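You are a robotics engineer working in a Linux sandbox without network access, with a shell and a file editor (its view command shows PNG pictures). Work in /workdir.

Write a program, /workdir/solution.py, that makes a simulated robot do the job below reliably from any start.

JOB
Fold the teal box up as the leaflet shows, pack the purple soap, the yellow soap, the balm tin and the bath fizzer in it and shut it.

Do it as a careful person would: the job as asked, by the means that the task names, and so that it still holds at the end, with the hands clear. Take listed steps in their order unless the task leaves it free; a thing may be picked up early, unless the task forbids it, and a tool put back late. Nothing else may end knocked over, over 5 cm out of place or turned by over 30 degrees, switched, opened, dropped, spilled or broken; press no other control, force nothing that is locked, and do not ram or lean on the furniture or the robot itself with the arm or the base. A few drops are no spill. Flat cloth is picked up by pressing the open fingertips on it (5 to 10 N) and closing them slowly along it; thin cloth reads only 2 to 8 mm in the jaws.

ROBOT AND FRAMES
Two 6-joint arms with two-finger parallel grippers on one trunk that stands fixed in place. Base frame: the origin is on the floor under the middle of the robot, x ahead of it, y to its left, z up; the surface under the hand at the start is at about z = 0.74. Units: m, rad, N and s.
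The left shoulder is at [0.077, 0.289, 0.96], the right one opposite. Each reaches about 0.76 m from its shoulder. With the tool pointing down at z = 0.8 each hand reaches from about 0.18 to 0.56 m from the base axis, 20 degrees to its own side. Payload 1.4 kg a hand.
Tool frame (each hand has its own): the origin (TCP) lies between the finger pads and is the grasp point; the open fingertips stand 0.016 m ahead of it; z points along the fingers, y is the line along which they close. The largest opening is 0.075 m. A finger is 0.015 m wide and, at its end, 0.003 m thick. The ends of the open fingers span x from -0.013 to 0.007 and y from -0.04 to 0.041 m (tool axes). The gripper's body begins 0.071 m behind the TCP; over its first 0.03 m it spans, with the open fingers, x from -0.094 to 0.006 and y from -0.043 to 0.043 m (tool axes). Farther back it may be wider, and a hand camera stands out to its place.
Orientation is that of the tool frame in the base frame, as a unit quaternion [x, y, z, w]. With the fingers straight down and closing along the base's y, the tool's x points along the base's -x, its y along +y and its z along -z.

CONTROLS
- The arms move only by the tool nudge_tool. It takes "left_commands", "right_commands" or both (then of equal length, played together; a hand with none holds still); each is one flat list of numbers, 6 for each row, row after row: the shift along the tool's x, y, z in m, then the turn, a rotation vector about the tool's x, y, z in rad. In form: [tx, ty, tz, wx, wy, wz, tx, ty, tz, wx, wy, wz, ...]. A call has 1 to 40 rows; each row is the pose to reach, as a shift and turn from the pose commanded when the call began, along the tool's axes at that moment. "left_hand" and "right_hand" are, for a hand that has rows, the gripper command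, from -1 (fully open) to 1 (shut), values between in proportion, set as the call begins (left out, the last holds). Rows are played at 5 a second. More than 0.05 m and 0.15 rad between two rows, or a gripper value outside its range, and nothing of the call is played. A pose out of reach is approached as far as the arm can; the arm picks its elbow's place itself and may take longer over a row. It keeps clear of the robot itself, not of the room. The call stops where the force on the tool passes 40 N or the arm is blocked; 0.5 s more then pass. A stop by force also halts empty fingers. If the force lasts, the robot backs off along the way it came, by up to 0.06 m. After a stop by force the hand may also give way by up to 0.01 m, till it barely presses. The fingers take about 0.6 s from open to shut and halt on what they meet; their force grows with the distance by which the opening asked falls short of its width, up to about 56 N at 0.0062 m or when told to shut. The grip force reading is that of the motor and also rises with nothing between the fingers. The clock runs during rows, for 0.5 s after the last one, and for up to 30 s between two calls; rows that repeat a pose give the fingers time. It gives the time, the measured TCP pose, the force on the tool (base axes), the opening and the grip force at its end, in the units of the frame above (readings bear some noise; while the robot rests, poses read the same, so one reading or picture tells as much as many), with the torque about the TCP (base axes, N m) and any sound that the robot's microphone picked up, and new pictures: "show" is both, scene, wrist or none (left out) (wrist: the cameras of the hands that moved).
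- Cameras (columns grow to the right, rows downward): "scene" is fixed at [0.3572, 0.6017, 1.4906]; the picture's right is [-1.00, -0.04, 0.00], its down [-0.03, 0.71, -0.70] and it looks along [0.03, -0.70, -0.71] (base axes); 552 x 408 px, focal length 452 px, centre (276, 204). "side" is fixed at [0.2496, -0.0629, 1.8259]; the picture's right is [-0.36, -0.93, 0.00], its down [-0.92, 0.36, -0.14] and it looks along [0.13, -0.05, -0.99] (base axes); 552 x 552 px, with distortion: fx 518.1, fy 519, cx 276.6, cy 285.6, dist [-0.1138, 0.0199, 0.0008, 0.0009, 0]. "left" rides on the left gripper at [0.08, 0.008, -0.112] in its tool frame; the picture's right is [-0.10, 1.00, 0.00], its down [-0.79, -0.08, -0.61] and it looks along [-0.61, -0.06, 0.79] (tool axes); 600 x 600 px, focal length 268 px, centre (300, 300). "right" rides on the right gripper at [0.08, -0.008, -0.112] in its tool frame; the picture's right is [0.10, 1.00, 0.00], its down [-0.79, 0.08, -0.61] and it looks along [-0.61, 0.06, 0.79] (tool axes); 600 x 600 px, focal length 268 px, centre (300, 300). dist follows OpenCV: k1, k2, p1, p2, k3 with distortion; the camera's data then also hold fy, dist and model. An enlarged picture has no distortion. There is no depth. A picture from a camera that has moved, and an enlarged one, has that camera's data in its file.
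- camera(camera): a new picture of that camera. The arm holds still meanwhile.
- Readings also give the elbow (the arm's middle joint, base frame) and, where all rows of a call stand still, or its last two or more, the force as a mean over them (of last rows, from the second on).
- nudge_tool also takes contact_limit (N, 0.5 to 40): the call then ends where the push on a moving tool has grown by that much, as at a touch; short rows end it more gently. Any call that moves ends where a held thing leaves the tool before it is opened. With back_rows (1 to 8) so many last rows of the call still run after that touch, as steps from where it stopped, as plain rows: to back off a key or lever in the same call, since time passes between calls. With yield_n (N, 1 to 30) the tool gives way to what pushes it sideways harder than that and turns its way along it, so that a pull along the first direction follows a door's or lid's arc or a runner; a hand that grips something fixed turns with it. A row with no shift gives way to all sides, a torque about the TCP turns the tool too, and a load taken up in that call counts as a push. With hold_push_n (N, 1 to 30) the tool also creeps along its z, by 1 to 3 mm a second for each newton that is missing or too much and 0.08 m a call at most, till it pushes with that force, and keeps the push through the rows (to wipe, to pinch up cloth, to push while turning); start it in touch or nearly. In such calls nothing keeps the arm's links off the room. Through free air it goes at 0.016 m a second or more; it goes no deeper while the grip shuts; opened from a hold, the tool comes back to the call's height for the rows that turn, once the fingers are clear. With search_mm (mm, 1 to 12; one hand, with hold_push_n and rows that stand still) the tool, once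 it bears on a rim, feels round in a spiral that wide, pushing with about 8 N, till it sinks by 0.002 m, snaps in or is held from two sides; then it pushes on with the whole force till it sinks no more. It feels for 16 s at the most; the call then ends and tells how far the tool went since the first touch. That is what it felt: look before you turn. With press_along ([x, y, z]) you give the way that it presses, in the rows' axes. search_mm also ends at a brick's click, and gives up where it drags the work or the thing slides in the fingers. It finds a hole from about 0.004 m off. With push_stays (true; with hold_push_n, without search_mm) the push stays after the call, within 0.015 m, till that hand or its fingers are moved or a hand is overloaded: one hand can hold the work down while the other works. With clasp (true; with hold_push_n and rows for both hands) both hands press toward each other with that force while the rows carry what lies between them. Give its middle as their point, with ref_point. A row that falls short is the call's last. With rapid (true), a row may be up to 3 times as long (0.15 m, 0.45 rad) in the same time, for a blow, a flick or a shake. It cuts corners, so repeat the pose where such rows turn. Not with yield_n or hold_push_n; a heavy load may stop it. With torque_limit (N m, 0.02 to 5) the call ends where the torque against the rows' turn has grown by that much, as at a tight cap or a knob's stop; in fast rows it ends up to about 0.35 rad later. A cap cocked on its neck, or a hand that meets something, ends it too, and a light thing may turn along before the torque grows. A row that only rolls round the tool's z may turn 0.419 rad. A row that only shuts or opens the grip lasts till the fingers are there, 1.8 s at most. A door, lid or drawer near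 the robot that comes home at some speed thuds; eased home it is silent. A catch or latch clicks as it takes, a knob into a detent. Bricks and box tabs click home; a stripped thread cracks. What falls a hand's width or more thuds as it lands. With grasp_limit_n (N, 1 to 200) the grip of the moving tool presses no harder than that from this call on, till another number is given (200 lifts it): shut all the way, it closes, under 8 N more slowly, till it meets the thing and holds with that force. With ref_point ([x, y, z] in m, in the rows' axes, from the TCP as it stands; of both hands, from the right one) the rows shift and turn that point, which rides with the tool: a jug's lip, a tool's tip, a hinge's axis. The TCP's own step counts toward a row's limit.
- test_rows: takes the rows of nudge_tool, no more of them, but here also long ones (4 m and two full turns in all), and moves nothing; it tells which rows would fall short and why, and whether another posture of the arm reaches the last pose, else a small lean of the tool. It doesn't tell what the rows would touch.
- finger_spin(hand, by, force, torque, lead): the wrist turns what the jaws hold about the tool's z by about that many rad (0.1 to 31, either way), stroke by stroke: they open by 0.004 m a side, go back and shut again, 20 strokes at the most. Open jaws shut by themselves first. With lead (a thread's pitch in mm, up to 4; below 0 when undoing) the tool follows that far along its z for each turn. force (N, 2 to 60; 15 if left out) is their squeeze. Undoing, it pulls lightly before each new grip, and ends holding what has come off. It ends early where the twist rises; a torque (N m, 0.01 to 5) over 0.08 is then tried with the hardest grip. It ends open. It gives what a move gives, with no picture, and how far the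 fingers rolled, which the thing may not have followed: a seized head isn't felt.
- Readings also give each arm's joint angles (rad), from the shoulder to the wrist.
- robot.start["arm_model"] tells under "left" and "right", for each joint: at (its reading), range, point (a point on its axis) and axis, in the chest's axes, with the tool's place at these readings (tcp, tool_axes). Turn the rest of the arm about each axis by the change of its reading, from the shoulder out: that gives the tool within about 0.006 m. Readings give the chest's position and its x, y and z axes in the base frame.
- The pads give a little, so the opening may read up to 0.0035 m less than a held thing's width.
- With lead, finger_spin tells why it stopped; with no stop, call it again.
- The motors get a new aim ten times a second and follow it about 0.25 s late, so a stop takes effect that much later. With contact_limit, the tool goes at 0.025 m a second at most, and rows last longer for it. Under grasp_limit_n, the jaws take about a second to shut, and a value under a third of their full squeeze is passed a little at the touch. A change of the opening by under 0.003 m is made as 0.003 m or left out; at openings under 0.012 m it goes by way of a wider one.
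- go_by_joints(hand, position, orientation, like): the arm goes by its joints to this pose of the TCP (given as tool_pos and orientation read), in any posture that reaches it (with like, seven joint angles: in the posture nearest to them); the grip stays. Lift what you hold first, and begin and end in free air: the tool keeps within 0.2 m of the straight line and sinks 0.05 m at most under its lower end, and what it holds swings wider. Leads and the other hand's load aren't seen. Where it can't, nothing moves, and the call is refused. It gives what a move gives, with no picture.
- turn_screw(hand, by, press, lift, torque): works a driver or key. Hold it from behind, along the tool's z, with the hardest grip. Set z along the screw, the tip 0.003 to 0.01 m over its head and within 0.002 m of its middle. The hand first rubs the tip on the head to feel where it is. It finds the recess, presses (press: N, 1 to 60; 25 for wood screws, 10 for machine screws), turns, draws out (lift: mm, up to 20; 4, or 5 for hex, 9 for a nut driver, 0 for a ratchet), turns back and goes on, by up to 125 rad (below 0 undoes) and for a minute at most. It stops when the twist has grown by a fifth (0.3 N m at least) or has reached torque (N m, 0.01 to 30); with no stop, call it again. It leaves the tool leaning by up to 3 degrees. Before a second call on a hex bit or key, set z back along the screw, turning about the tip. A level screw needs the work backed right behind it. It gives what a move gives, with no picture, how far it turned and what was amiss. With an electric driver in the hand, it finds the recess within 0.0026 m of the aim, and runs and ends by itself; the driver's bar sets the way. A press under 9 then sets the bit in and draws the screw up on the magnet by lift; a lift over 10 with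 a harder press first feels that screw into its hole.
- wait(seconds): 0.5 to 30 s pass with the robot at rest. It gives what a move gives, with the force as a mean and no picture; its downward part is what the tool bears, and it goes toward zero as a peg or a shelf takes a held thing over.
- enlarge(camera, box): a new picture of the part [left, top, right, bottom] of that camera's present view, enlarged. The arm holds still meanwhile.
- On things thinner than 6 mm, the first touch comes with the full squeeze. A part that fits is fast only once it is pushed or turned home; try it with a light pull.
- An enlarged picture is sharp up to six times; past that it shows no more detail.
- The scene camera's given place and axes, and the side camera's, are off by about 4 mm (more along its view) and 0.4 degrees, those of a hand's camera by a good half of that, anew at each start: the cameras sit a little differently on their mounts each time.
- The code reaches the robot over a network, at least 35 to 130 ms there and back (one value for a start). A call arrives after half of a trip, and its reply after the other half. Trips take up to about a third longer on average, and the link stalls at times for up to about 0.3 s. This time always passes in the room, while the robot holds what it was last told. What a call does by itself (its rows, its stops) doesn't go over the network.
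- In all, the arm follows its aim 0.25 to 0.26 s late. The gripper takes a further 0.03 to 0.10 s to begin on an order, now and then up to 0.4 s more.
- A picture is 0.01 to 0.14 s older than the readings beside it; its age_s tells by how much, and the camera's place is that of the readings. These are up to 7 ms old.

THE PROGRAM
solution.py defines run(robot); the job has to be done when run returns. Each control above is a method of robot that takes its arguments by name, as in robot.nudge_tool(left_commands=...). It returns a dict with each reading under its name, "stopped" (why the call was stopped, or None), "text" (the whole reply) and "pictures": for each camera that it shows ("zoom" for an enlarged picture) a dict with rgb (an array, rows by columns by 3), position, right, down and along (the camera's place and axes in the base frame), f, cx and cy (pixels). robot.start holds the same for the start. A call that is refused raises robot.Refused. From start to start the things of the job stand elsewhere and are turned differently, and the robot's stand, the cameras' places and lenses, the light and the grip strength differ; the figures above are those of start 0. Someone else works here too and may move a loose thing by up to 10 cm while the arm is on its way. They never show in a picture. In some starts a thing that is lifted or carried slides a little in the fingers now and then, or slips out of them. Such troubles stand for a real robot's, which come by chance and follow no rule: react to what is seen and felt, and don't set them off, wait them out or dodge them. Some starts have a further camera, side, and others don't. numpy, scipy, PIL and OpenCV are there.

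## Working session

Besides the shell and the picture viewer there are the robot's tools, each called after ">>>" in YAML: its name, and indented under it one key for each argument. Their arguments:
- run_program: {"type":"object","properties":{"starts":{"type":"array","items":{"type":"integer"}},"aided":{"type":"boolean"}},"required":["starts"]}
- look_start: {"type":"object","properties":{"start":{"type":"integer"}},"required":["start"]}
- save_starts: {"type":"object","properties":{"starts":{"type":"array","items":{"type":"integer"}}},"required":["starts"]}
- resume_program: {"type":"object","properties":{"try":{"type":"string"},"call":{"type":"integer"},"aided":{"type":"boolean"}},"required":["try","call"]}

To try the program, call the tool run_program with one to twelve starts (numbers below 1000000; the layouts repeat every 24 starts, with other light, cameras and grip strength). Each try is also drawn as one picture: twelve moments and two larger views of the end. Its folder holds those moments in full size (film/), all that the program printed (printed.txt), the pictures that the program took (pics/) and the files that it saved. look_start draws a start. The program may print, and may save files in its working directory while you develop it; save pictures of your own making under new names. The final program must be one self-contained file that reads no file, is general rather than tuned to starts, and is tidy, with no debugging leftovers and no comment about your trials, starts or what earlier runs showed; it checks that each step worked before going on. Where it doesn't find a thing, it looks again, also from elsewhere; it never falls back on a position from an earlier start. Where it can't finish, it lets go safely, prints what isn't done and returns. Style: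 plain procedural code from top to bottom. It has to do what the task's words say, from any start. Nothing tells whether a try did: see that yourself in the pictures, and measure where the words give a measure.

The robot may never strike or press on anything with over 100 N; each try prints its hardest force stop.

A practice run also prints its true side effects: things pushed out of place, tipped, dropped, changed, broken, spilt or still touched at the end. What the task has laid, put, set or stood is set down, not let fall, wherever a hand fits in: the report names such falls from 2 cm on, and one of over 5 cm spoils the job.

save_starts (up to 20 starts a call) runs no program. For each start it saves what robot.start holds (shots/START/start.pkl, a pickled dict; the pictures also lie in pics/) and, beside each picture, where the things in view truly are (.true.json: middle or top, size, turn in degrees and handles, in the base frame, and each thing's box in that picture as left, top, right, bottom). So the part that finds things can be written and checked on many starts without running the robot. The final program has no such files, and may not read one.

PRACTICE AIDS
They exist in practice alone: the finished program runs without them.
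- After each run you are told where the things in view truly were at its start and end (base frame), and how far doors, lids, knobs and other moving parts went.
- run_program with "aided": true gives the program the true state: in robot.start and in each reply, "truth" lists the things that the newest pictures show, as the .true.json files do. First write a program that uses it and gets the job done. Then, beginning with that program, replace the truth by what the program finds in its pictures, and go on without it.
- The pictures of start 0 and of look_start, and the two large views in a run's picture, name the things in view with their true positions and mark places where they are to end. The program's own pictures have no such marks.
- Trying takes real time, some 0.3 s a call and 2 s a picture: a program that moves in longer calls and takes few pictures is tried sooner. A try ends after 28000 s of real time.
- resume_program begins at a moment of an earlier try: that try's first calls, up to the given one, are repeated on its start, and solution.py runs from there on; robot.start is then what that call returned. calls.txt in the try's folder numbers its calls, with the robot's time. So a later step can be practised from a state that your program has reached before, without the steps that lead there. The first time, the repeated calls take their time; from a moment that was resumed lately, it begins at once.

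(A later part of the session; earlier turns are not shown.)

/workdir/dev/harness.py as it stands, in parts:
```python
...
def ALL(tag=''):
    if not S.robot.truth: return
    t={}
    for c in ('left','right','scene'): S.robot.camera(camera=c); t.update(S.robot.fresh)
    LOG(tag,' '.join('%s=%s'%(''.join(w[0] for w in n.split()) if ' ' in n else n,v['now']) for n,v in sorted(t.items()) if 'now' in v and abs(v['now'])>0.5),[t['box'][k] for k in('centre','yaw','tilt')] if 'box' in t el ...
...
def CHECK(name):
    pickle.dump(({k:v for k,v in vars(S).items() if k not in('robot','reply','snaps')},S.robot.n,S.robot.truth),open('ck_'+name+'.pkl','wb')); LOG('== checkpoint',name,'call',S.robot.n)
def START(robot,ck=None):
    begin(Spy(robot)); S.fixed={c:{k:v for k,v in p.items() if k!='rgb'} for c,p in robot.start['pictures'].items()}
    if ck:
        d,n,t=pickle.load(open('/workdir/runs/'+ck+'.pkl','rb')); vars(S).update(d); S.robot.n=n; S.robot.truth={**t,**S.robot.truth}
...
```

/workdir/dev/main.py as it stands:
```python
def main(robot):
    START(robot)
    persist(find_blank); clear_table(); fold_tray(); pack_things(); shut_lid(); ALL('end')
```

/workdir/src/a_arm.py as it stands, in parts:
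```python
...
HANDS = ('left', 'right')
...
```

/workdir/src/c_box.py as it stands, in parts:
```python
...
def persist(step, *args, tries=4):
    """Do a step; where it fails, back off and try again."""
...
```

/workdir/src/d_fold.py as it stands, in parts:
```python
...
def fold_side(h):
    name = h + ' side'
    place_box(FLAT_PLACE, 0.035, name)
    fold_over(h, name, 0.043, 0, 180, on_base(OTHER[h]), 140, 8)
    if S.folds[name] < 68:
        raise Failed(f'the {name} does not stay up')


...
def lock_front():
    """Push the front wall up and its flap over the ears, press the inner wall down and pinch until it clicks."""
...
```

```bash
cd /workdir && for r in 035 036 037 038 039 040 041 043 044 045; do echo "== $r"; cat runs/${r}_start7/log.txt | cut -c1-170 | tail -n 36; done | head -230
```

```text
== 035
335  lbe=85.7 lfe=85.3 ls=73.3 rbe=87.6 rfe=85.9 rs=73.2 [[0.41, 0.068, 0.742], -96.0, 0]
335 == checkpoint ears call 237
343 gripped 0.003
343 !!LIMIT right joint 3 8.7 call 241 turn_box
350 !!LIMIT right joint 3 8.7 call 242 let_go
352 !!LIMIT right joint 4 12.3 call 243 rise
353 !!LIMIT right joint 4 10.3 call 246 go_home
358  lbe=85.6 lfe=85.2 rbe=87.5 rfe=85.8 [[0.335, 0.009, 0.742], -3.0, 0]
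373 10 fw=9.4 wt=0.1 [-1.  -0.6  2.8] [  0.4   0.2 -18.6]
374 20 fw=19.9 wt=0.2 [-0.7 -1.5  2.8] [  0.4   0.2 -18.6]
375 28 fw=27.7 wt=0.2 [-0.5 -2.5  2. ] [  0.4   0.2 -18.6]
376 36 fw=34.3 wt=0.2 [-0.7 -3.2  2.3] [  0.4   0.2 -18.6]
386 front 11.88 [0.3341 0.0055 1.5098] fw=11.5
391  fw=11.5 lbe=85.6 lfe=84.7 rbe=87.5 rfe=85.3 [[0.335, 0.007, 0.742], -3.0, 0]
391 == checkpoint front call 276
398 under fw=11.5 wt=0.2 iw=0.0 [0.0796 0.0021]
400 lifted fw=43.4 wt=7.0 iw=5.3 [0.035  0.0338]
402 gripped 0.003 fw=49.3 wt=3.8 iw=2.1 [0.0281 0.036 ]
404 22 fw=50.0 wt=10.9 iw=7.6 [0.0285 0.0369] [-0.1  0.1 -1.3]
406 10 fw=48.2 wt=21.5 iw=10.9 [0.0301 0.0364] [-0.3 -1.5 -2.3]
408 0 fw=43.5 wt=36.5 iw=11.2 [0.0326 0.035 ] [-0.3 -2.2 -1.7]
409 -10 fw=43.6 wt=46.3 iw=11.2 [0.0314 0.0358] [-0.3 -1.4 -1. ]
414 free fw=25.1 wt=21.2 iw=1.4
414  fw=25.1 iw=1.4 lbe=85.6 lfe=84.7 ls=78.1 rbe=87.5 rfe=85.3 rs=75.1 wt=21.2 [[0.335, 0.007, 0.741], -3.0, 0]
414 == checkpoint top call 302
417 (0.06, 0.05) fw=27.9 wt=28.7 iw=3.9 ls=78.1 rs=75.1 lfe=84.7 rfe=85.3 [0.0624 0.0492] [-0.1  1.8 -1.3]
419 (0.025, 0.066) fw=53.9 wt=34.4 iw=5.3 ls=78.1 rs=75.1 lfe=84.7 rfe=85.3 [0.0243 0.0678] [-0.   2.1 -0.7]
420 (-0.005, 0.069) fw=81.9 wt=33.1 iw=5.4 ls=77.9 rs=75.1 lfe=87.4 rfe=87.0 [-0.0103  0.0725] [-0.2  1.6 -0. ]
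421 (-0.022, 0.066) fw=92.9 wt=36.9 iw=6.3 ls=77.8 rs=76.0 lfe=103.1 rfe=101.2 [-0.0262  0.0678] [-0.1  1.6 -2.1]
423 (-0.031, 0.056) fw=93.8 wt=50.2 iw=11.0 ls=77.6 rs=77.3 lfe=108.0 rfe=108.4 [-0.0326  0.059 ] [ 0.3  1.  -5.9]
425 (-0.034, 0.044) fw=93.5 wt=59.3 iw=14.6 ls=80.2 rs=80.2 lfe=112.5 rfe=112.7 [-0.0344  0.0524] [  0.5  -0.4 -11.3]
426 (-0.034, 0.036) fw=93.1 wt=60.6 iw=20.4 ls=81.8 rs=81.8 lfe=113.5 rfe=113.7 [-0.0345  0.0488] [  0.8  -2.2 -17.1]
428 (-0.033, 0.03) fw=91.6 wt=71.1 iw=24.3 ls=87.9 rs=87.9 lfe=113.7 rfe=114.0 [-0.0324  0.0417] [  0.7  -4.7 -19.8]
429 (-0.028, 0.022) fw=91.6 wt=72.1 iw=24.3 ls=88.5 rs=88.5 lfe=113.8 rfe=114.1 [-0.0322  0.0412] [  1.   -4.6 -19.1]
433 pinched 0.013 fw=90.3 wt=71.3 iw=97.5 ls=87.8 rs=87.8 [-0.0065  0.0332] []
435 opened fw=87.2 wt=62.7 iw=80.8 ls=86.2 rs=86.2
== 036
417 (0.06, 0.05) fw=27.4 wt=28.8 iw=4.0 ls=78.1 rs=75.1 lfe=84.7 rfe=85.3 [0.0618 0.0491] [-0.   1.5 -0.3]
419 (0.025, 0.066) fw=54.3 wt=33.3 iw=5.2 ls=78.1 rs=75.1 lfe=84.7 rfe=85.3 [0.0246 0.0675] [ 0.1  2.3 -0.6]
420 (-0.005, 0.069) fw=82.0 wt=33.8 iw=5.2 ls=77.9 rs=75.1 lfe=87.4 rfe=87.0 [-0.0103  0.0719] [0.1 1.8 0.4]
421 (-0.022, 0.066) fw=92.8 wt=36.4 iw=6.2 ls=77.8 rs=76.0 lfe=102.8 rfe=100.9 [-0.0259  0.0679] [-0.1  1.8 -2.1]
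423 (-0.031, 0.056) fw=93.9 wt=49.9 iw=10.8 ls=77.5 rs=77.2 lfe=108.2 rfe=108.4 [-0.0325  0.0591] [ 0.4  1.  -6.1]
425 (-0.034, 0.044) fw=93.6 wt=58.6 iw=14.3 ls=79.9 rs=79.8 lfe=112.6 rfe=112.7 [-0.0347  0.0526] [  0.4  -0.5 -11.3]
426 (-0.034, 0.036) fw=93.2 wt=60.1 iw=20.2 ls=81.5 rs=81.5 lfe=113.8 rfe=113.9 [-0.0344  0.0492] [  0.9  -2.  -17.5]
428 (-0.033, 0.03) fw=91.5 wt=77.9 iw=25.5 ls=91.8 rs=91.9 lfe=112.2 rfe=112.7 [-0.0313  0.0378] [  0.5  -5.  -18.2]
429 (-0.028, 0.022) fw=91.5 wt=78.0 iw=25.6 ls=91.8 rs=91.9 lfe=112.0 rfe=112.3 [-0.0312  0.0377] [  0.7  -4.9 -17.2]
433 pinched 0.028 fw=88.6 wt=76.0 iw=37.3 ls=91.8 rs=91.9 [-0.0133  0.0365] []
436 low fw=90.7 wt=93.7 iw=34.5 ls=89.9 rs=89.9 [-0.0148  0.026 ] [ 0.6 -0.2 -7.6]
438 pinched 0.017 fw=89.9 wt=96.6 iw=59.4 ls=90.1 rs=90.1 [-0.0089  0.0248] []
440 pressed 0.017 fw=89.8 wt=96.6 iw=59.5 ls=90.0 rs=90.0 [-0.0083  0.0239] []
442 pressed 0.017 fw=89.7 wt=96.8 iw=59.5 ls=90.0 rs=90.0 [-0.008   0.0229] []
445 opened fw=86.6 wt=86.1 iw=46.1 ls=88.9 rs=88.9
448  fw=52.6 iw=32.9 lbe=84.4 lfe=85.4 rbe=87.4 rfe=85.7 wt=55.8 [[0.333, 0.007, 0.742], -3.0, 0]
448 == checkpoint locked call 349
== 037
398 under fw=11.5 wt=0.2 iw=0.0 [0.08   0.0014]
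400 lifted fw=44.9 wt=6.5 iw=4.6 [0.0347 0.0355]
403 gripped 0.002 fw=52.7 wt=2.1 iw=0.4 [0.0325 0.0459]
405 22 fw=50.0 wt=8.9 iw=8.9 [0.0331 0.0456] [-0.1 -0.6 -1. ]
407 10 fw=46.6 wt=14.2 iw=19.1 [0.0348 0.0448] [ 0.1 -1.8 -1.6]
409 0 fw=43.2 wt=14.2 iw=32.0 [0.0362 0.0436] [-0.2 -3.  -1.3]
410 -8 fw=43.3 wt=14.1 iw=40.6 [0.0345 0.0442] [ 0.  -2.2 -0.5]
414 open fw=40.2 wt=2.8 iw=18.9
418 gripped 0.002 fw=46.3 wt=-1.2 iw=11.1 [0.0311 0.0347]
420 22 fw=44.3 wt=4.7 iw=21.1 [0.0331 0.0344] [-0.4  1.  -1.5]
422 10 fw=43.3 wt=9.7 iw=28.8 [0.0347 0.0343] [-0.5 -0.9 -1.7]
424 0 fw=43.4 wt=14.2 iw=34.2 [0.0351 0.0348] [-0.5 -1.9 -1.6]
425 -8 fw=46.8 wt=16.7 iw=36.0 [0.0325 0.0378] [-0.2 -1.3 -2. ]
429 open fw=39.1 wt=5.2 iw=18.3
432 free fw=25.7 wt=4.0 iw=17.7
432 == checkpoint top call 313
434 (0.06, 0.048) 0.05 fw=30.8 wt=7.7 iw=25.2 ls=78.1 rs=75.1 lfe=84.7 rfe=85.3 [0.0621 0.0485] [-0.   1.7 -0.7]
436 (0.025, 0.062) 0.05 fw=58.4 wt=8.9 iw=26.5 ls=78.1 rs=75.1 lfe=84.7 rfe=85.3 [0.0264 0.0621] [ 0.3  2.5 -0.9]
437 (-0.005, 0.066) 0.05 fw=86.3 wt=8.8 iw=24.7 ls=77.9 rs=75.1 lfe=88.6 rfe=88.4 [-0.0061  0.0677] [-0.2  1.6 -0.1]
439 (-0.022, 0.063) 0.05 fw=94.5 wt=12.0 iw=28.9 ls=77.5 rs=75.0 lfe=112.3 rfe=107.3 [-0.0185  0.0645] [-0.   2.8 -2.7]
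440 (-0.031, 0.053) 0.05 fw=97.9 wt=20.2 iw=38.6 ls=73.5 rs=73.8 lfe=127.4 rfe=127.8 [-0.027   0.0576] [ 0.1  1.9 -6.4]
442 (-0.033, 0.042) 0.05 fw=100.3 wt=33.3 iw=39.1 ls=71.7 rs=72.6 lfe=132.6 rfe=137.1 [-0.0317  0.0508] [  0.6   1.4 -10.3]
443 (-0.033, 0.033) 0.05 fw=100.5 wt=33.8 iw=39.1 ls=71.9 rs=71.5 lfe=133.5 rfe=136.3 [-0.0317  0.0502] [  0.6   0.4 -14.9]
444 narrow 0.033 fw=100.4 wt=34.4 iw=39.0 ls=72.1 rs=71.8 lfe=134.1 rfe=134.5 [-0.0315  0.0499] [  0.8   0.8 -15.3]
446 0.022 0.033 fw=100.7 wt=35.2 iw=38.7 ls=72.5 rs=72.4 lfe=135.3 rfe=135.7 [-0.0317  0.0492] [  1.3   1.5 -20.7]
447 0.013 0.033 fw=100.7 wt=36.6 iw=37.9 ls=72.9 rs=72.9 lfe=136.4 rfe=136.6 [-0.0316  0.0481] [  1.5   2.2 -24.4]
448 0.007 0.033 fw=100.6 wt=37.3 iw=37.5 ls=73.0 rs=73.2 lfe=137.1 rfe=137.2 [-0.0317  0.0482] [  1.5   2.9 -23.2]
450 pinched 0.008 fw=102.0 wt=44.8 iw=28.6 ls=72.7 rs=72.7 lfe=146.1 rfe=146.5 [-0.0237  0.0466] [  1.7   0.5 -18.4]
452 pressed 0.0 fw=102.7 wt=48.2 iw=22.8 ls=71.9 rs=71.9 lfe=145.7 rfe=145.7 [-0.0194  0.0437] [  2.2   1.1 -26. ]
453 pressed 0.0 fw=102.7 wt=51.9 iw=18.3 ls=72.2 rs=72.2 lfe=146.4 rfe=146.4 [-0.0176  0.039 ] [  2.5   1.2 -33.7]
456 opened 0.03 fw=102.8 wt=50.0 iw=20.8 ls=71.6 rs=71.7 lfe=146.8 rfe=146.7 [-0.0221  0.0456] [  1.4   2.3 -19.4]
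456 == checkpoint pinched call 347
460  fw=59.6 iw=19.7 lbe=85.5 lfe=86.9 ls=70.6 rbe=87.4 rfe=86.7 wt=26.6 [[0.333, 0.032, 0.742], -3.0, 0]
460 == checkpoint locked call 354
== 038
398 under fw=11.5 wt=0.2 iw=0.0 [0.0804 0.002 ]
400 lifted fw=45.1 wt=6.3 iw=4.5 [0.0347 0.0351]
402 gripped 0.002 fw=51.1 wt=2.7 iw=1.1 [0.0264 0.0361]
405 22 fw=52.5 wt=11.1 iw=4.4 [0.0269 0.0375] [-0.1  0.2 -2.8]
407 10 fw=49.5 wt=24.4 iw=6.5 [0.0289 0.0363] [-0.2 -1.7 -3. ]
408 0 fw=43.7 wt=40.6 iw=6.9 [0.0322 0.034 ] [-0.3 -2.3 -1.7]
410 -8 fw=43.6 wt=48.5 iw=6.9 [0.0312 0.0347] [-0.3 -1.6 -1. ]
414 free fw=25.6 wt=22.0 iw=1.4
414 == checkpoint top call 297
416 (0.075, 0.04) 0.05 fw=25.6 wt=22.0 iw=1.4 ls=78.1 rs=75.1 lfe=84.7 rfe=85.3 [0.0708 0.0407] [ 0.1 -0.4  0.9]
418 (0.05, 0.055) 0.05 fw=37.9 wt=31.1 iw=4.2 ls=78.1 rs=75.1 lfe=84.7 rfe=85.3 [0.0471 0.0584] [ 0.2  1.3 -1.6]
419 (0.025, 0.07) 0.05 fw=56.2 wt=32.0 iw=4.4 ls=78.1 rs=75.1 lfe=84.7 rfe=85.3 [0.0236 0.0702] [-0.   1.6  0.5]
421 (0.002, 0.076) 0.05 fw=72.4 wt=33.3 iw=4.4 ls=78.1 rs=75.1 lfe=84.8 rfe=85.3 [0.0014 0.0751] [-0.4  1.4  1.2]
422 (-0.014, 0.076) 0.05 fw=83.7 wt=33.3 iw=4.4 ls=77.9 rs=75.1 lfe=87.9 rfe=87.6 [-0.0134  0.0744] [-0.1  1.3 -0.5]
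423 (-0.025, 0.064) 0.05 fw=92.2 wt=39.5 iw=7.2 ls=77.9 rs=76.1 lfe=99.1 rfe=100.9 [-0.0279  0.0679] [ 0.   0.6 -3.4]
424 (-0.03, 0.053) 0.05 fw=92.2 wt=40.6 iw=21.5 ls=78.4 rs=76.8 lfe=99.7 rfe=102.6 [-0.0321  0.0608] [ 0.3  0.2 -7.8]
425 (-0.032, 0.045) 0.05 fw=91.9 wt=35.2 iw=49.5 ls=79.0 rs=78.4 lfe=98.0 rfe=102.5 [-0.0344  0.0508] [ 0.3 -0.3 -9.1]
427 middling 0.04 fw=91.8 wt=43.2 iw=50.1 ls=81.1 rs=81.4 lfe=99.3 rfe=104.2 [-0.0369  0.0468] [ 0.3  2.5 -8.9]
430 0.038 0.04 fw=91.4 wt=37.2 iw=69.9 ls=81.9 rs=83.8 lfe=97.0 rfe=101.6 [-0.0345  0.0405] [  0.5   0.4 -16.7]
431 0.031 0.04 fw=88.3 wt=41.5 iw=102.3 ls=84.8 rs=84.8 lfe=89.3 rfe=89.3 [-0.032   0.0094] [-0.4 -3.5 -3.9]
434 narrow 0.033 fw=88.0 wt=38.6 iw=102.7 ls=85.0 rs=85.0 lfe=89.3 rfe=89.3 [-0.032   0.0088] [ 0.1 -1.9 -0.3]
435 0.014 0.033 fw=87.9 wt=38.0 iw=102.4 ls=85.0 rs=85.0 lfe=89.3 rfe=89.3 [-0.0324  0.005 ] [ 0.3 -1.3 -2.5]
436 0.007 0.033 fw=87.9 wt=38.0 iw=102.2 ls=85.0 rs=85.0 lfe=89.3 rfe=89.3 [-0.0333  0.0048] [ 0.3 -0.4 -1.8]
440 pinched 0.019 fw=90.4 wt=40.5 iw=123.4 ls=86.6 rs=86.6 lfe=89.8 rfe=89.8 [-0.0196  0.0026] [ 0.4 -1.6  3.5]
442 pressed 0.016 fw=90.5 wt=45.8 iw=122.3 ls=86.9 rs=86.9 lfe=89.9 rfe=89.9 [-0.0167  0.0014] [ 0.6 -1.3 -5.2]
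443 pressed 0.016 fw=90.5 wt=45.9 iw=122.3 ls=87.0 rs=87.0 lfe=89.9 rfe=89.9 [-0.0164  0.0005] [  0.9  -1.4 -14.9]
447 opened 0.031 fw=88.3 wt=39.0 iw=111.3 ls=87.0 rs=87.0 lfe=89.4 rfe=89.4 [-0.0271  0.0063] [ 0.6 -1.4  1.1]
447 == checkpoint pinched call 337
450  fw=52.0 iw=72.1 lbe=76.9 lfe=85.4 rbe=87.3 rfe=85.9 wt=24.4 [[0.333, -0.016, 0.742], -3.0, 0]
450 == checkpoint locked call 344
== 039
420 (-0.008, 0.075) 0.05 fw=79.8 wt=34.2 iw=5.6 ls=77.9 rs=75.1 lfe=86.8 rfe=86.4 [-0.0108  0.077 ] [-0.2  1.5  0.2]
421 (-0.015, 0.068) 0.05 fw=85.3 wt=35.2 iw=6.4 ls=77.9 rs=75.2 lfe=88.5 rfe=89.6 [-0.019  0.075] [ 0.1  1.6 -2.5]
422 (-0.021, 0.06) 0.05 fw=92.2 wt=41.1 iw=8.9 ls=78.0 rs=76.3 lfe=99.6 rfe=101.7 [-0.0287  0.0659] [ 0.4  0.5 -3.8]
423 (-0.025, 0.051) 0.05 fw=92.2 wt=41.5 iw=19.3 ls=78.4 rs=76.8 lfe=99.7 rfe=102.7 [-0.0313  0.061 ] [ 0.9  0.5 -7.7]
424 (-0.027, 0.044) 0.05 fw=91.9 wt=35.0 iw=49.2 ls=78.9 rs=78.3 lfe=97.9 rfe=102.6 [-0.034   0.0508] [  1.3  -0.4 -10. ]
426 middling 0.04 fw=91.7 wt=41.6 iw=53.0 ls=81.1 rs=81.6 lfe=98.8 rfe=104.1 [-0.0351  0.0459] [ 0.5 -0.  -9.3]
428 0.037 0.04 fw=91.6 wt=42.1 iw=55.9 ls=81.6 rs=82.4 lfe=98.7 rfe=103.9 [-0.0352  0.044 ] [  1.2   0.5 -13.2]
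429 0.031 0.04 fw=90.6 wt=43.1 iw=94.1 ls=84.5 rs=84.5 lfe=92.6 rfe=92.6 [-0.0327  0.0238] [  1.3  -0.8 -10.3]
430 0.025 0.04 fw=88.3 wt=41.9 iw=101.5 ls=84.8 rs=84.8 lfe=89.3 rfe=89.3 [-0.0331  0.0102] [ 0.6 -3.3 -2.3]
432 narrow 0.035 fw=87.5 wt=39.2 iw=98.6 ls=84.9 rs=84.9 lfe=89.2 rfe=89.2 [-0.0342  0.0071] [-0.4 -2.2 -0.9]
434 0.012 0.035 fw=87.1 wt=37.7 iw=98.3 ls=84.9 rs=84.9 lfe=89.2 rfe=89.1 [-0.0333  0.0085] [-0.5 -2.6  0.6]
435 0.008 0.035 fw=87.1 wt=37.7 iw=98.3 ls=84.9 rs=84.9 lfe=89.2 rfe=89.1 [-0.0334  0.0085] [-0.4 -2.6  0.2]
438 pinched 0.028 fw=89.5 wt=28.1 iw=119.0 ls=85.3 rs=85.3 lfe=89.5 rfe=89.5 [-0.0281  0.0051] [ 0.  -1.9  2.8]
439 pressed 0.022 fw=90.1 wt=35.0 iw=122.0 ls=86.2 rs=86.2 lfe=89.6 rfe=89.6 [-0.0232  0.0018] [ 0.2 -1.5 -4.9]
441 pressed 0.022 fw=90.1 wt=35.0 iw=122.0 ls=86.4 rs=86.4 lfe=89.6 rfe=89.6 [-0.023   0.0007] [  0.6  -1.5 -14.5]
444 opened 0.03 fw=87.9 wt=33.8 iw=110.5 ls=86.4 rs=86.4 lfe=89.3 rfe=89.3 [-0.0299  0.0074] [ 0.4 -1.6  0.8]
444 == checkpoint pinched call 339
447  fw=51.8 iw=71.3 lbe=85.4 lfe=85.4 rbe=87.2 rfe=85.9 wt=21.0 [[0.33, -0.009, 0.742], -3.0, 0]
447 == checkpoint locked call 346
== 040
420 over 0.046 fw=93.8 wt=50.2 iw=11.0 ls=77.7 rs=77.4 lfe=108.0 rfe=108.4 [-0.0326  0.0591] [ 0.1  0.9 -5.5]
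422 (-0.035, 12) 0.046 fw=93.5 wt=58.2 iw=13.7 ls=79.8 rs=79.7 lfe=111.6 rfe=111.8 [-0.0341  0.0534] [  0.1  -0.8 -10.1]
423 (-0.035, 16) 0.047 fw=92.3 wt=66.0 iw=17.9 ls=83.4 rs=83.4 lfe=113.0 rfe=113.3 [-0.0334  0.047 ] [  0.3  -3.  -14.4]
424 (-0.035, 19) 0.047 fw=90.3 wt=83.7 iw=18.8 ls=91.7 rs=91.9 lfe=109.3 rfe=110.9 [-0.0314  0.0379] [  0.1  -5.6 -16.4]
426 (-0.032, 4) 0.046 fw=81.8 wt=92.1 iw=16.8 ls=91.2 rs=91.6 lfe=95.9 rfe=98.6 [-0.0252  0.0396] [-0.  -3.4 -7.6]
427 (-0.029, 4) 0.046 fw=81.1 wt=92.6 iw=15.6 ls=90.5 rs=90.5 lfe=89.1 rfe=89.1 [-0.0253  0.0402] [ 0.  -2.6 -6.1]
428 (-0.032, 8) 0.036 fw=80.7 wt=92.1 iw=16.8 ls=90.1 rs=90.1 lfe=89.0 rfe=89.0 [-0.0245  0.0404] [-0.1 -1.9 -9.8]
429 (-0.032, 11) 0.036 fw=81.1 wt=90.4 iw=21.0 ls=90.1 rs=90.1 lfe=89.1 rfe=89.1 [-0.0248  0.039 ] [ -0.1  -1.7 -12. ]
430 (-0.032, 14) 0.036 fw=87.4 wt=90.1 iw=51.3 ls=89.4 rs=89.3 lfe=89.4 rfe=89.5 [-0.0233  0.0316] [ -0.2  -2.3 -11.9]
431 (-0.032, 17) 0.036 fw=88.5 wt=97.2 iw=60.4 ls=89.9 rs=89.9 lfe=89.5 rfe=89.5 [-0.0224  0.0096] [-0.7 -4.9 -6.8]
433 0.018 0.036 fw=88.5 wt=96.8 iw=60.9 ls=90.0 rs=90.0 lfe=89.5 rfe=89.5 [-0.0237  0.006 ] [-0.9 -4.2 -1.9]
434 0.012 0.036 fw=88.4 wt=96.6 iw=58.9 ls=90.0 rs=90.0 lfe=89.5 rfe=89.5 [-0.025   0.0072] [-0.9 -2.8 -0.6]
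436 0.007 0.036 fw=88.2 wt=95.9 iw=52.1 ls=89.9 rs=89.9 lfe=89.5 rfe=89.5 [-0.0306  0.008 ] [-0.4 -2.1 -1.7]
439 pinched 0.019 fw=88.4 wt=82.6 iw=82.2 ls=88.5 rs=88.5 lfe=89.4 rfe=89.5 [-0.0202  0.0071] [ 0.4 -1.4  0.6]
440 hard 0.009 fw=89.9 wt=70.8 iw=109.4 ls=88.2 rs=88.2 lfe=89.6 rfe=89.6 [-0.0109  0.007 ] [ 0.4 -0.8 -0. ]
442 opened 0.029 fw=89.7 wt=69.9 iw=108.0 ls=88.1 rs=88.1 lfe=89.6 rfe=89.6 [-0.02   0.007] [ 0.2 -0.5 -0.1]
442 == checkpoint pinched call 337
== 041
443 up 0.029 fw=89.7 wt=69.9 iw=108.0 ls=88.1 rs=88.1 lfe=89.6 rfe=89.6 [-0.0049  0.059 ] [ 0.3 -0.5  0.2]
448 0 0.0 fw=89.7 wt=69.9 iw=107.7 ls=88.1 rs=88.1 lfe=89.6 rfe=89.6 [-0.0046  0.0473] [-0.1 -0.  -0.3]
450 5 0.0 fw=89.6 wt=70.0 iw=107.6 ls=88.1 rs=88.1 lfe=89.6 rfe=89.6 [-0.0041  0.0467] [ 0.1 -0.  -5. ]
451 10 0.0 fw=89.6 wt=70.1 iw=107.5 ls=88.1 rs=88.1 lfe=89.5 rfe=89.5 [-0.0038  0.046 ] [ 0.3 -0.1 -9.8]
452 16 0.0 fw=89.6 wt=70.2 iw=107.3 ls=88.1 rs=88.1 lfe=89.5 rfe=89.5 [-0.0041  0.0453] [  0.6  -0.2 -15.5]
454 22 0.0 fw=89.6 wt=70.3 iw=107.2 ls=88.2 rs=88.2 lfe=89.5 rfe=89.5 [-0.0037  0.0446] [  0.8  -0.4 -21.4]
455 28 0.0 fw=89.6 wt=70.3 iw=107.0 ls=88.2 rs=88.2 lfe=89.5 rfe=89.5 [-0.0014  0.0407] [  1.   -0.7 -25.7]
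457 up 0.0 fw=89.6 wt=70.1 iw=107.1 ls=88.1 rs=88.1 lfe=89.5 rfe=89.5 [-0.004   0.0578] [ 0.4 -0.1  0.9]
457 []
457 == checkpoint pressed call 360
== 043
446 ('grip', 8) 0.009 10.8 fw=89.9 wt=70.6 iw=109.5 ls=88.2 rs=88.2 lfe=89.6 rfe=? [-0.0041  0.013 ] [ 0.3 -0.5  0.2]
448 0.6 0.009 11.0 fw=89.9 wt=70.6 iw=109.4 ls=88.2 rs=88.2 lfe=89.6 rfe=? [-0.004   0.0124] [ 0.5 -0.5 -5.3]
449 1.2 0.009 11.0 fw=89.8 wt=72.4 iw=107.8 ls=88.2 rs=88.2 lfe=89.6 rfe=? [-0.0038  0.0116] [ 0.6 -0.5 -9.7]
450 1.6 0.009 11.7 fw=89.6 wt=77.9 iw=102.5 ls=88.4 rs=88.4 lfe=89.6 rfe=? [-0.0035  0.0108] [  0.6  -0.6 -12.5]
453 open 0.02 0.1 fw=89.5 wt=77.9 iw=100.9 ls=88.5 rs=88.5 lfe=89.5 rfe=? [-0.0034  0.0121] [ 0.2 -0.2 -0.9]
456 ('grip', 20) 0.009 33.7 fw=89.6 wt=78.5 iw=102.0 ls=88.5 rs=88.5 lfe=89.6 rfe=? [-0.0038  0.0148] [ 0.3 -0.  -0.9]
458 0.6 0.009 33.4 fw=89.6 wt=78.5 iw=101.9 ls=88.5 rs=88.5 lfe=89.6 rfe=? [-0.0036  0.0135] [  0.8  -0.1 -13.3]
460 1.2 0.009 33.7 fw=89.6 wt=78.6 iw=101.9 ls=88.5 rs=88.5 lfe=89.6 rfe=? [-0.002   0.0115] [  1.   -0.5 -24.3]
461 1.6 0.009 33.0 fw=89.6 wt=79.1 iw=101.4 ls=88.5 rs=88.5 lfe=89.6 rfe=? [-0.0017  0.0095] [  1.   -0.7 -27.3]
464 open 0.02 0.0 fw=89.4 wt=79.0 iw=99.8 ls=88.5 rs=88.5 lfe=89.5 rfe=? [-0.0039  0.0143] [ 0.3 -0.  -2.6]
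467 ('grip', 35) 0.009 37.5 fw=89.6 wt=79.3 iw=101.2 ls=88.5 rs=88.5 lfe=89.6 rfe=? [-0.0041  0.0153] [ 0.2 -0.2 -0.9]
469 0.6 0.009 37.5 fw=89.6 wt=79.4 iw=101.1 ls=88.5 rs=88.5 lfe=89.6 rfe=? [-0.004   0.0131] [  1.   -0.3 -21.8]
471 1.2 0.009 37.6 fw=89.6 wt=79.5 iw=101.0 ls=88.5 rs=88.5 lfe=89.5 rfe=? [-0.0015  0.0108] [  1.1  -0.5 -28. ]
472 1.6 0.009 37.8 fw=89.6 wt=79.5 iw=101.0 ls=88.5 rs=88.5 lfe=89.5 rfe=? [-0.0015  0.0101] [  1.1  -0.7 -27.5]
475 open 0.02 0.1 fw=89.4 wt=79.2 iw=99.7 ls=88.5 rs=88.5 lfe=89.5 rfe=? [-0.0045  0.0149] [ 0.2 -0.2 -2.5]
475 []
475 == checkpoint pressed call 373
== 044
481 0 0.0 fw=89.4 wt=80.1 iw=98.8 ls=88.6 rs=88.6 lfe=89.5 rfe=? [-0.0057  0.0462] [ 0.   0.  -0.2]
481 !! heard: click, click
482 8 0.0 fw=89.4 wt=80.7 iw=98.2 ls=88.6 rs=88.6 lfe=89.6 rfe=? [-0.0056  0.0454] [ 0.4 -0.1 -7.9]
484 16 0.0 fw=89.4 wt=84.4 iw=94.7 ls=88.8 rs=88.8 lfe=89.5 rfe=? [-0.0055  0.0443] [  0.6  -0.3 -15.4]
485 24 0.0 fw=89.6 wt=90.5 iw=88.6 ls=89.1 rs=89.1 lfe=89.6 rfe=? [-0.0053  0.0422] [  0.9  -0.6 -22.5]
487 up 0.0 fw=89.3 wt=90.6 iw=88.4 ls=89.2 rs=89.2 lfe=89.5 rfe=? [-0.0061  0.0534] [ 0.4 -0.1  1.3]
490 0 0.0 fw=89.3 wt=90.6 iw=88.4 ls=89.2 rs=89.2 lfe=89.5 rfe=? [-0.01    0.0449] [ 0.2 -0.3  0.1]
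492 8 0.0 fw=89.3 wt=90.6 iw=88.4 ls=89.2 rs=89.2 lfe=89.5 rfe=? [-0.0107  0.0327] [ 0.  -1.5 -1.7]
493 16 0.0 fw=89.3 wt=90.6 iw=88.4 ls=89.2 rs=89.2 lfe=89.5 rfe=? [-0.0116  0.0191] [-0.5 -2.7 -2.4]
494 24 0.0 fw=89.3 wt=90.6 iw=88.4 ls=89.2 rs=89.2 lfe=89.5 rfe=? [-0.0148  0.0078] [-0.2 -4.1 -4.3]
496 up 0.0 fw=89.3 wt=90.6 iw=88.4 ls=89.2 rs=89.2 lfe=89.5 rfe=? [-0.0116  0.0554] [ 0.4 -0.6  0.7]
501  fw=89.3 iw=88.4 lbe=85.5 lfe=89.5 ls=89.2 rbe=87.4 wt=90.6 [[0.334, 0.005, 0.741], -3.0, 0]
501 ['heard: click, click']
501 == checkpoint pressed call 405
== 045
501 {'purple soap': array([0.39, 0.44, 0.  ]), 'yellow soap': array([ 0.29, -0.41,  0.  ]), 'balm tin': array([0.29, 0.44, 0.  ]), 'bath fizzer': array([ 0.29, -0.31,  0.
511 gripped bath fizzer [ 0.2895 -0.3133  0.1888] 0 177 177 0.045 [ 0.2852 -0.3135  0.7517] 15.5
517 down bath fizzer 0.045 [ 0.2887 -0.0111  0.7579] [ 0.8 -0.3 -0.5]
532 gripped yellow soap [ 0.2826 -0.4118 -0.0036] 0 180 177 0.042 [ 0.2774 -0.4115  0.7501] 15.5
539 down yellow soap 0.042 [ 0.365  -0.0142  0.7568] [ 0.6 -0.6 -0. ]
555 gripped purple soap [0.3875 0.4418 0.0128] 0 181 177 0.042 [0.3834 0.4446 0.7506] 16.1
562 down purple soap 0.042 [0.2938 0.0396 0.7553] [-0.   0.2  1. ]
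577 gripped balm tin [0.2862 0.4422 2.0009] 0 212 177 0.042 [0.2806 0.4435 0.7513] 16.3
584 down balm tin 0.042 [0.3725 0.0359 0.7569] [-0.2 -0.2 -0.3]
588 [0.3375 0.004  1.5172]
588  fw=89.3 iw=88.4 lbe=85.5 lfe=89.5 ls=89.2 rbe=85.2 wt=90.6 [[0.334, 0.005, 0.741], -3.0, 0]
588 == checkpoint packed call 465
```

```bash
cd /workdir && grep -h "checkpoint" runs/068_start0/log.txt; grep -h -E "far|set " runs/068_start*/log.txt | cut -c1-150 | head -30; cat dev/m.sh dev/l.sh dev/s.sh; sed -i "s/on_base(OTHER\[h\]), 140, 8)/on_base(OTHER[h]), 155, 8)/" src/d_fold.py
```

```text
112 == checkpoint cleared call 72
183 == checkpoint crease_side call 134
243 == checkpoint fold_side call 176
338 == checkpoint fold_ears call 220
393 == checkpoint crease_front call 249
419 == checkpoint crease_top call 270
202 far ls=135.3 [-0.0236  0.0257] [ 1.9 -3.5 -3.9] [  0.   -1.4 -23.6]
214 set left side True 80.065 [ 0.41    0.0493 -0.06  ] ls=80.1
231 far rs=134.4 [-0.028   0.0249] [ 1.6  1.9 -4. ] [ -0.2  -0.1 -24.3]
243 set right side True 82.434 [ 0.4087  0.0546 -0.0587] rs=79.5
171 far ls=134.8 [-0.0255  0.0261] [ 0.6 -2.6 -3.8] [  0.8  -0.2 -24.1]
183 set left side True 81.296 [0.4112 0.0503 0.0093] ls=79.7
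202 far rs=37.4 [-0.0183  0.0163] [-0.  -0.  -0.3] [ -0.8   0.2 -23.9]
213 set right side True 42.595 [0.4096 0.0555 0.0098] rs=37.4
234 far rs=134.3 [-0.0209  0.018 ] [ 0.7  6.3 -1.9] [ -1.    0.3 -23.8]
246 set right side True 78.668 [0.4138 0.0642 0.007 ] rs=79.3
229 far ls=135.0 [-0.0237  0.0255] [ 0.8 -2.5 -6. ] [ -0.5  -0.8 -23.7]
241 set left side True 80.791 [0.4118 0.0501 0.0544] ls=79.7
259 far rs=134.7 [-0.027   0.0273] [ 2.6  3.1 -4.8] [  0.2  -0.3 -24.4]
270 set right side True 81.679 [0.4115 0.0618 0.0587] rs=79.7
244 far ls=135.7 [-0.0234  0.0257] [ 0.7 -3.6 -4.5] [ -0.8  -1.5 -24.4]
256 set left side True 80.658 [ 0.4137  0.0467 -0.0229] ls=80.3
273 far rs=15.8 [-0.0219  0.0202] [ 0.2 -0.1  0.2] [  0.3  -0.6 -24.4]
285 set right side True 16.938 [ 0.4108  0.0513 -0.0231] rs=15.8
305 far rs=133.3 [-0.0257  0.0227] [ 0.4  3.2 -3.5] [  0.4  -0.7 -24.2]
317 set right side True 79.746 [ 0.4116  0.0525 -0.0189] rs=78.6
224 far ls=135.2 [-0.0227  0.0248] [ 1.8 -3.5 -4.7] [  0.8  -1.  -24.6]
236 set left side True 80.026 [ 0.4034  0.0521 -0.0575] ls=80.0
254 far rs=134.7 [-0.0266  0.025 ] [ 0.5  2.7 -4. ] [ -0.6   0.8 -24.3]
266 set right side True 82.164 [ 0.4048  0.0648 -0.0571] rs=79.6
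#!/bin/bash
# m.sh  (main on stdin)
cat > /workdir/dev/main.py; cat /workdir/src/*.py /workdir/dev/harness.py /workdir/dev/main.py > /workdir/solution.py; python3 -m py_compile /workdir/solution.py && python3 -m pyflakes /workdir/solution.py 2>/dev/null | grep undefined
#!/bin/bash
n=$(ls -d /workdir/runs/* | tail -1 | xargs basename | cut -d_ -f1)
for d in /workdir/runs/${n}_*; do echo "## $d"; cat $d/log.txt; done
#!/bin/bash
# contact sheet of the last run's snaps: s.sh cols size [glob]
n=$(ls -d /workdir/runs/* | tail -1 | xargs basename | cut -d_ -f1)
python3 /workdir/dev/sheet.py /tmp/s.png $1 $2 1.4 /workdir/runs/${n}_*/snap${3:-*}.png
```

```bash
cd /workdir && dev/m.sh <<'EOF'
def main(robot):
    START(robot,'068_start0/ck_crease_side')
    for step in (fold_side, fold_ears):
        for h in HANDS:
            persist(step, h)
        CHECK(step.__name__)
    for step in (crease_front, crease_top):
        persist(step)
        CHECK(step.__name__)
    lock_front()
    CHECK('lock_front')
    ALL('end')
EOF
```

```text
(no output)
```

>>> resume_program:
  try: "068_start0"
  call: 134
  aided: true

```text
start 0: the program ran to its end; ended at 493 s after 198 calls; force stops 0; side effects: none; picture: runs/069_start0/film.png
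truly, at the start (base frame, m): teal box middle [0.394, 0.01, 0.741], turned -111.0 degrees; purple soap middle [0.426, 0.179, 0.751], turned 137.0 degrees; teal box inside top [0.396, 0.009, 0.743], turned -111.0 degrees; yellow soap middle [0.253, -0.265, 0.751], turned -175.0 degrees; balm tin middle [0.245, 0.231, 0.75], turned 130.0 degrees; bath fizzer middle [0.486, -0.266, 0.752], turned 159.0 degrees; teal box left front ear middle [0.34, 0.151, 0.741], turned to -0.0 degrees (shut 90.0, open 0.0); teal box wall top middle [0.279, 0.054, 0.741], turned to -0.0 degrees (shut 90.0, open 0.0); teal box front wall middle [0.302, 0.045, 0.741], turned to -0.0 degrees (shut 90.0, open 0.0); teal box inner wall middle [0.256, 0.062, 0.741], turned to 0.0 degrees (shut 90.0, open 0.0); teal box left side middle [0.434, 0.116, 0.741], turned to 0.0 degrees (shut 90.0, open 0.0); teal box right side middle [0.354, -0.096, 0.741], turned to 0.0 degrees (shut 90.0, open 0.0); teal box right front ear middle [0.26, -0.06, 0.741], turned to -0.0 degrees (shut 90.0, open 0.0); teal box right back ear middle [0.445, -0.13, 0.741], turned to 0.0 degrees (shut 90.0, open 0.0); teal box left back ear middle [0.525, 0.081, 0.741], turned to 0.0 degrees (shut 90.0, open 0.0); teal box back wall middle [0.486, -0.025, 0.741], turned to -0.0 degrees (shut 90.0, open 0.0)
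truly, at the end (base frame, m): teal box middle [0.375, -0.057, 0.742], turned 1.0 degrees; purple soap middle [0.395, 0.436, 0.751], turned -179.0 degrees; teal box inside top [0.375, -0.055, 0.743], turned 1.0 degrees; yellow soap middle [0.388, -0.374, 0.751], turned -180.0 degrees; balm tin middle [0.297, 0.437, 0.75], turned -137.0 degrees; bath fizzer middle [0.282, -0.374, 0.752], turned 56.0 degrees; teal box inner wall middle [0.377, -0.146, 0.791], turned to 68.8 degrees (shut 90.0, open 0.0); teal box wall top middle [0.377, -0.163, 0.777], turned to 32.3 degrees (shut 90.0, open 0.0); teal box front wall middle [0.377, -0.148, 0.758], turned to 47.6 degrees (shut 90.0, open 0.0); teal box left back ear middle [0.304, 0.018, 0.765], turned to 83.6 degrees (shut 90.0, open 0.0); teal box right front ear middle [0.445, -0.13, 0.767], turned to 88.7 degrees (shut 90.0, open 0.0); teal box left front ear middle [0.31, -0.133, 0.766], turned to 86.5 degrees (shut 90.0, open 0.0); teal box right back ear middle [0.445, 0.019, 0.766], turned to 85.2 degrees (shut 90.0, open 0.0); teal box back wall middle [0.374, 0.041, 0.742], turned to 0.1 degrees (shut 90.0, open 0.0); teal box left side middle [0.282, -0.059, 0.763], turned to 84.3 degrees (shut 90.0, open 0.0); teal box right side middle [0.47, -0.055, 0.763], turned to 81.2 degrees (shut 90.0, open 0.0)
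truly, parts that move: teal box left front ear turns from 90 (shut) to 0 (open) degrees: -0 at the start, -16.1 to 149.6 on the way, 86.5 at the end; teal box wall top turns from 90 (shut) to 0 (open) degrees: -0 at the start, -0 to 59.9 on the way, 32.3 at the end; teal box front wall turns from 90 (shut) to 0 (open) degrees: -0 at the start, -0 to 92 on the way, 47.6 at the end; teal box inner wall turns from 90 (shut) to 0 (open) degrees: 0 at the start, 0 to 124.3 on the way, 68.8 at the end; teal box left side turns from 90 (shut) to 0 (open) degrees: 0 at the start, 0 to 141.7 on the way, 84.3 at the end; teal box right side turns from 90 (shut) to 0 (open) degrees: 0 at the start, 0 to 136.8 on the way, 81.2 at the end; teal box right front ear turns from 90 (shut) to 0 (open) degrees: -0 at the start, -5 to 153.5 on the way, 88.7 at the end; teal box right back ear turns from 90 (shut) to 0 (open) degrees: 0 at the start, -5 to 148.1 on the way, 85.2 at the end
```

```bash
cd /workdir && dev/l.sh | cut -c1-190
```

```text
## /workdir/runs/069_start0
186 found [ 0.4127  0.0526 -0.0511] {'left side': 12}
202 far ls=139.0 [-0.0255  0.0237] [ 2.4 -4.3 -9. ] [  0.   -1.4 -23.7]
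214 set left side True 84.293 [ 0.4109  0.0477 -0.0624] ls=83.9
217 found [ 0.4114  0.0542 -0.0538] {'right side': 13}
233 far rs=14.9 [-0.0265  0.0159] [-0.2 -0.  -0. ] [ -0.3  -0.1 -24.5]
244 set right side True 15.302 [ 0.411   0.0524 -0.0619] rs=14.9
244 !!FAILED fold_side ['right'] the right side does not stay up
250 found [ 0.4116  0.0541 -0.0555] {'right side': 14}
266 far rs=136.0 [-0.0286  0.0242] [ 2.1  3.  -6.8] [ -0.4  -0.2 -24.6]
278 set right side True 82.413 [ 0.4086  0.0533 -0.0577] rs=80.9
278 == checkpoint fold_side call 203
280 found [ 0.4119  0.0539 -0.0532] {'left side': 87, 'left back ear': 0, 'left front ear': -3}
326 found [ 0.4111  0.0551 -0.0545] {'left side': 77, 'left back ear': 85, 'left front ear': 82}
326 ears lbe=83.8 lfe=86.5 ls=73.9 rbe=-0.8 rfe=-0.8 rs=80.9 [[0.413, 0.053, 0.742], -93.0, 0]
328 found [ 0.4111  0.0552 -0.0547] {'right side': 83, 'right back ear': -1, 'right front ear': -1}
373 found [ 0.4119  0.0553 -0.0527] {'right side': 74, 'right back ear': 83, 'right front ear': 88}
373 ears lbe=83.8 lfe=86.5 ls=73.9 rbe=85.4 rfe=88.7 rs=72.3 [[0.413, 0.053, 0.742], -93.0, 0]
373 == checkpoint fold_ears call 247
375 found [ 0.412   0.0553 -0.0528] {'left side': 77, 'right side': 74, 'front': 0}
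375 drag right [ 0.407  -0.039   0.7755] 13.371
384 gripped 0.003
398 found [ 0.3729 -0.0542  1.5763] {'left side': 80, 'right side': 80, 'front': 2}
409 gripped 0.003
416 tipped fw=33.9
428 found [ 0.3802 -0.0569  1.5992] {'front': 11}
428 == checkpoint crease_front call 276
429 found [ 0.3801 -0.0569  1.5999] {'front': 7, 'top': 9}
440 gripped 0.002 fw=50.4 wt=3.1 iw=1.5 [0.0264 0.0366]
446 bent fw=43.5 wt=41.5 iw=12.7
453 found [ 0.3793 -0.0557  1.5988] {'front': 23, 'top': 19}
453 top fw=24.6 iw=1.4 lbe=83.6 lfe=85.9 ls=79.5 rfe=88.1 wt=18.8 [[0.375, -0.058, 0.742], 1.0, 0]
453 == checkpoint crease_top call 297
455 found [ 0.3793 -0.0558  1.5988] {'front': 23, 'top': 18, 'inner': 1}
465 over 0.046 fw=92.0 wt=47.1 iw=13.3 ls=79.6 rs=80.9 lfe=100.0 rfe=102.0 [-0.0309  0.0592] [ 0.2  0.9 -6.5]
466 (-0.035, 12) 0.046 fw=91.8 wt=45.2 iw=36.5 ls=80.3 rs=80.9 lfe=99.0 rfe=100.0 [-0.0336  0.0504] [-0.2 -1.  -8.8]
468 (-0.035, 16) 0.046 fw=90.8 wt=47.9 iw=81.1 ls=84.1 rs=84.1 lfe=93.7 rfe=93.7 [-0.028   0.0303] [-0.7 -3.4 -8.1]
469 (-0.032, 4) 0.046 fw=87.0 wt=50.2 iw=83.0 ls=84.5 rs=84.5 lfe=89.1 rfe=89.1 [-0.0244  0.0298] [ 0.1 -2.2 -5.2]
470 (-0.029, 4) 0.046 fw=87.0 wt=50.2 iw=83.6 ls=84.5 rs=84.5 lfe=89.1 rfe=89.1 [-0.0246  0.0298] [ 0.1 -1.7 -4.9]
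471 (-0.032, 8) 0.036 fw=87.7 wt=48.9 iw=92.0 ls=84.9 rs=84.9 lfe=89.2 rfe=89.2 [-0.0284  0.0208] [-0.1 -2.4 -4.1]
474 down 0.036 fw=86.8 wt=44.6 iw=91.3 ls=85.0 rs=85.0 lfe=89.1 rfe=89.1 [-0.0336  0.0083] [ 1.1 -1.6 -2.5]
477 pinched 0.009 fw=90.7 wt=54.7 iw=124.1 ls=87.1 rs=87.1 lfe=90.0 rfe=90.0 [-0.0104  0.0041] [ 0.  -0.6  2.2]
480 seated 0.009 fw=90.6 wt=59.9 iw=119.4 ls=87.6 rs=87.6 lfe=90.0 rfe=90.0 [-0.0096 -0.0018] [  0.2  -0.7 -14.2]
490 pressed 0.0 fw=47.5 wt=36.7 iw=88.7 ls=90.5 rs=90.1 lfe=87.7 rfe=90.9 [-0.0081  0.0404] [  0.1  -0.6 -21.9]
493 Traceback (most recent call last):
  File "solution.py", line 1478, in run
    try: main(robot)
         ~~~~^^^^^^^
  File "solution.py", line 1517, in main
    lock_front()
    ~~~~~~~~~~^^
  File "solution.py", line 1118, in lock_front
    raise Failed('the tabs did not click home')
<run_path>.Failed: the tabs did not click home
```

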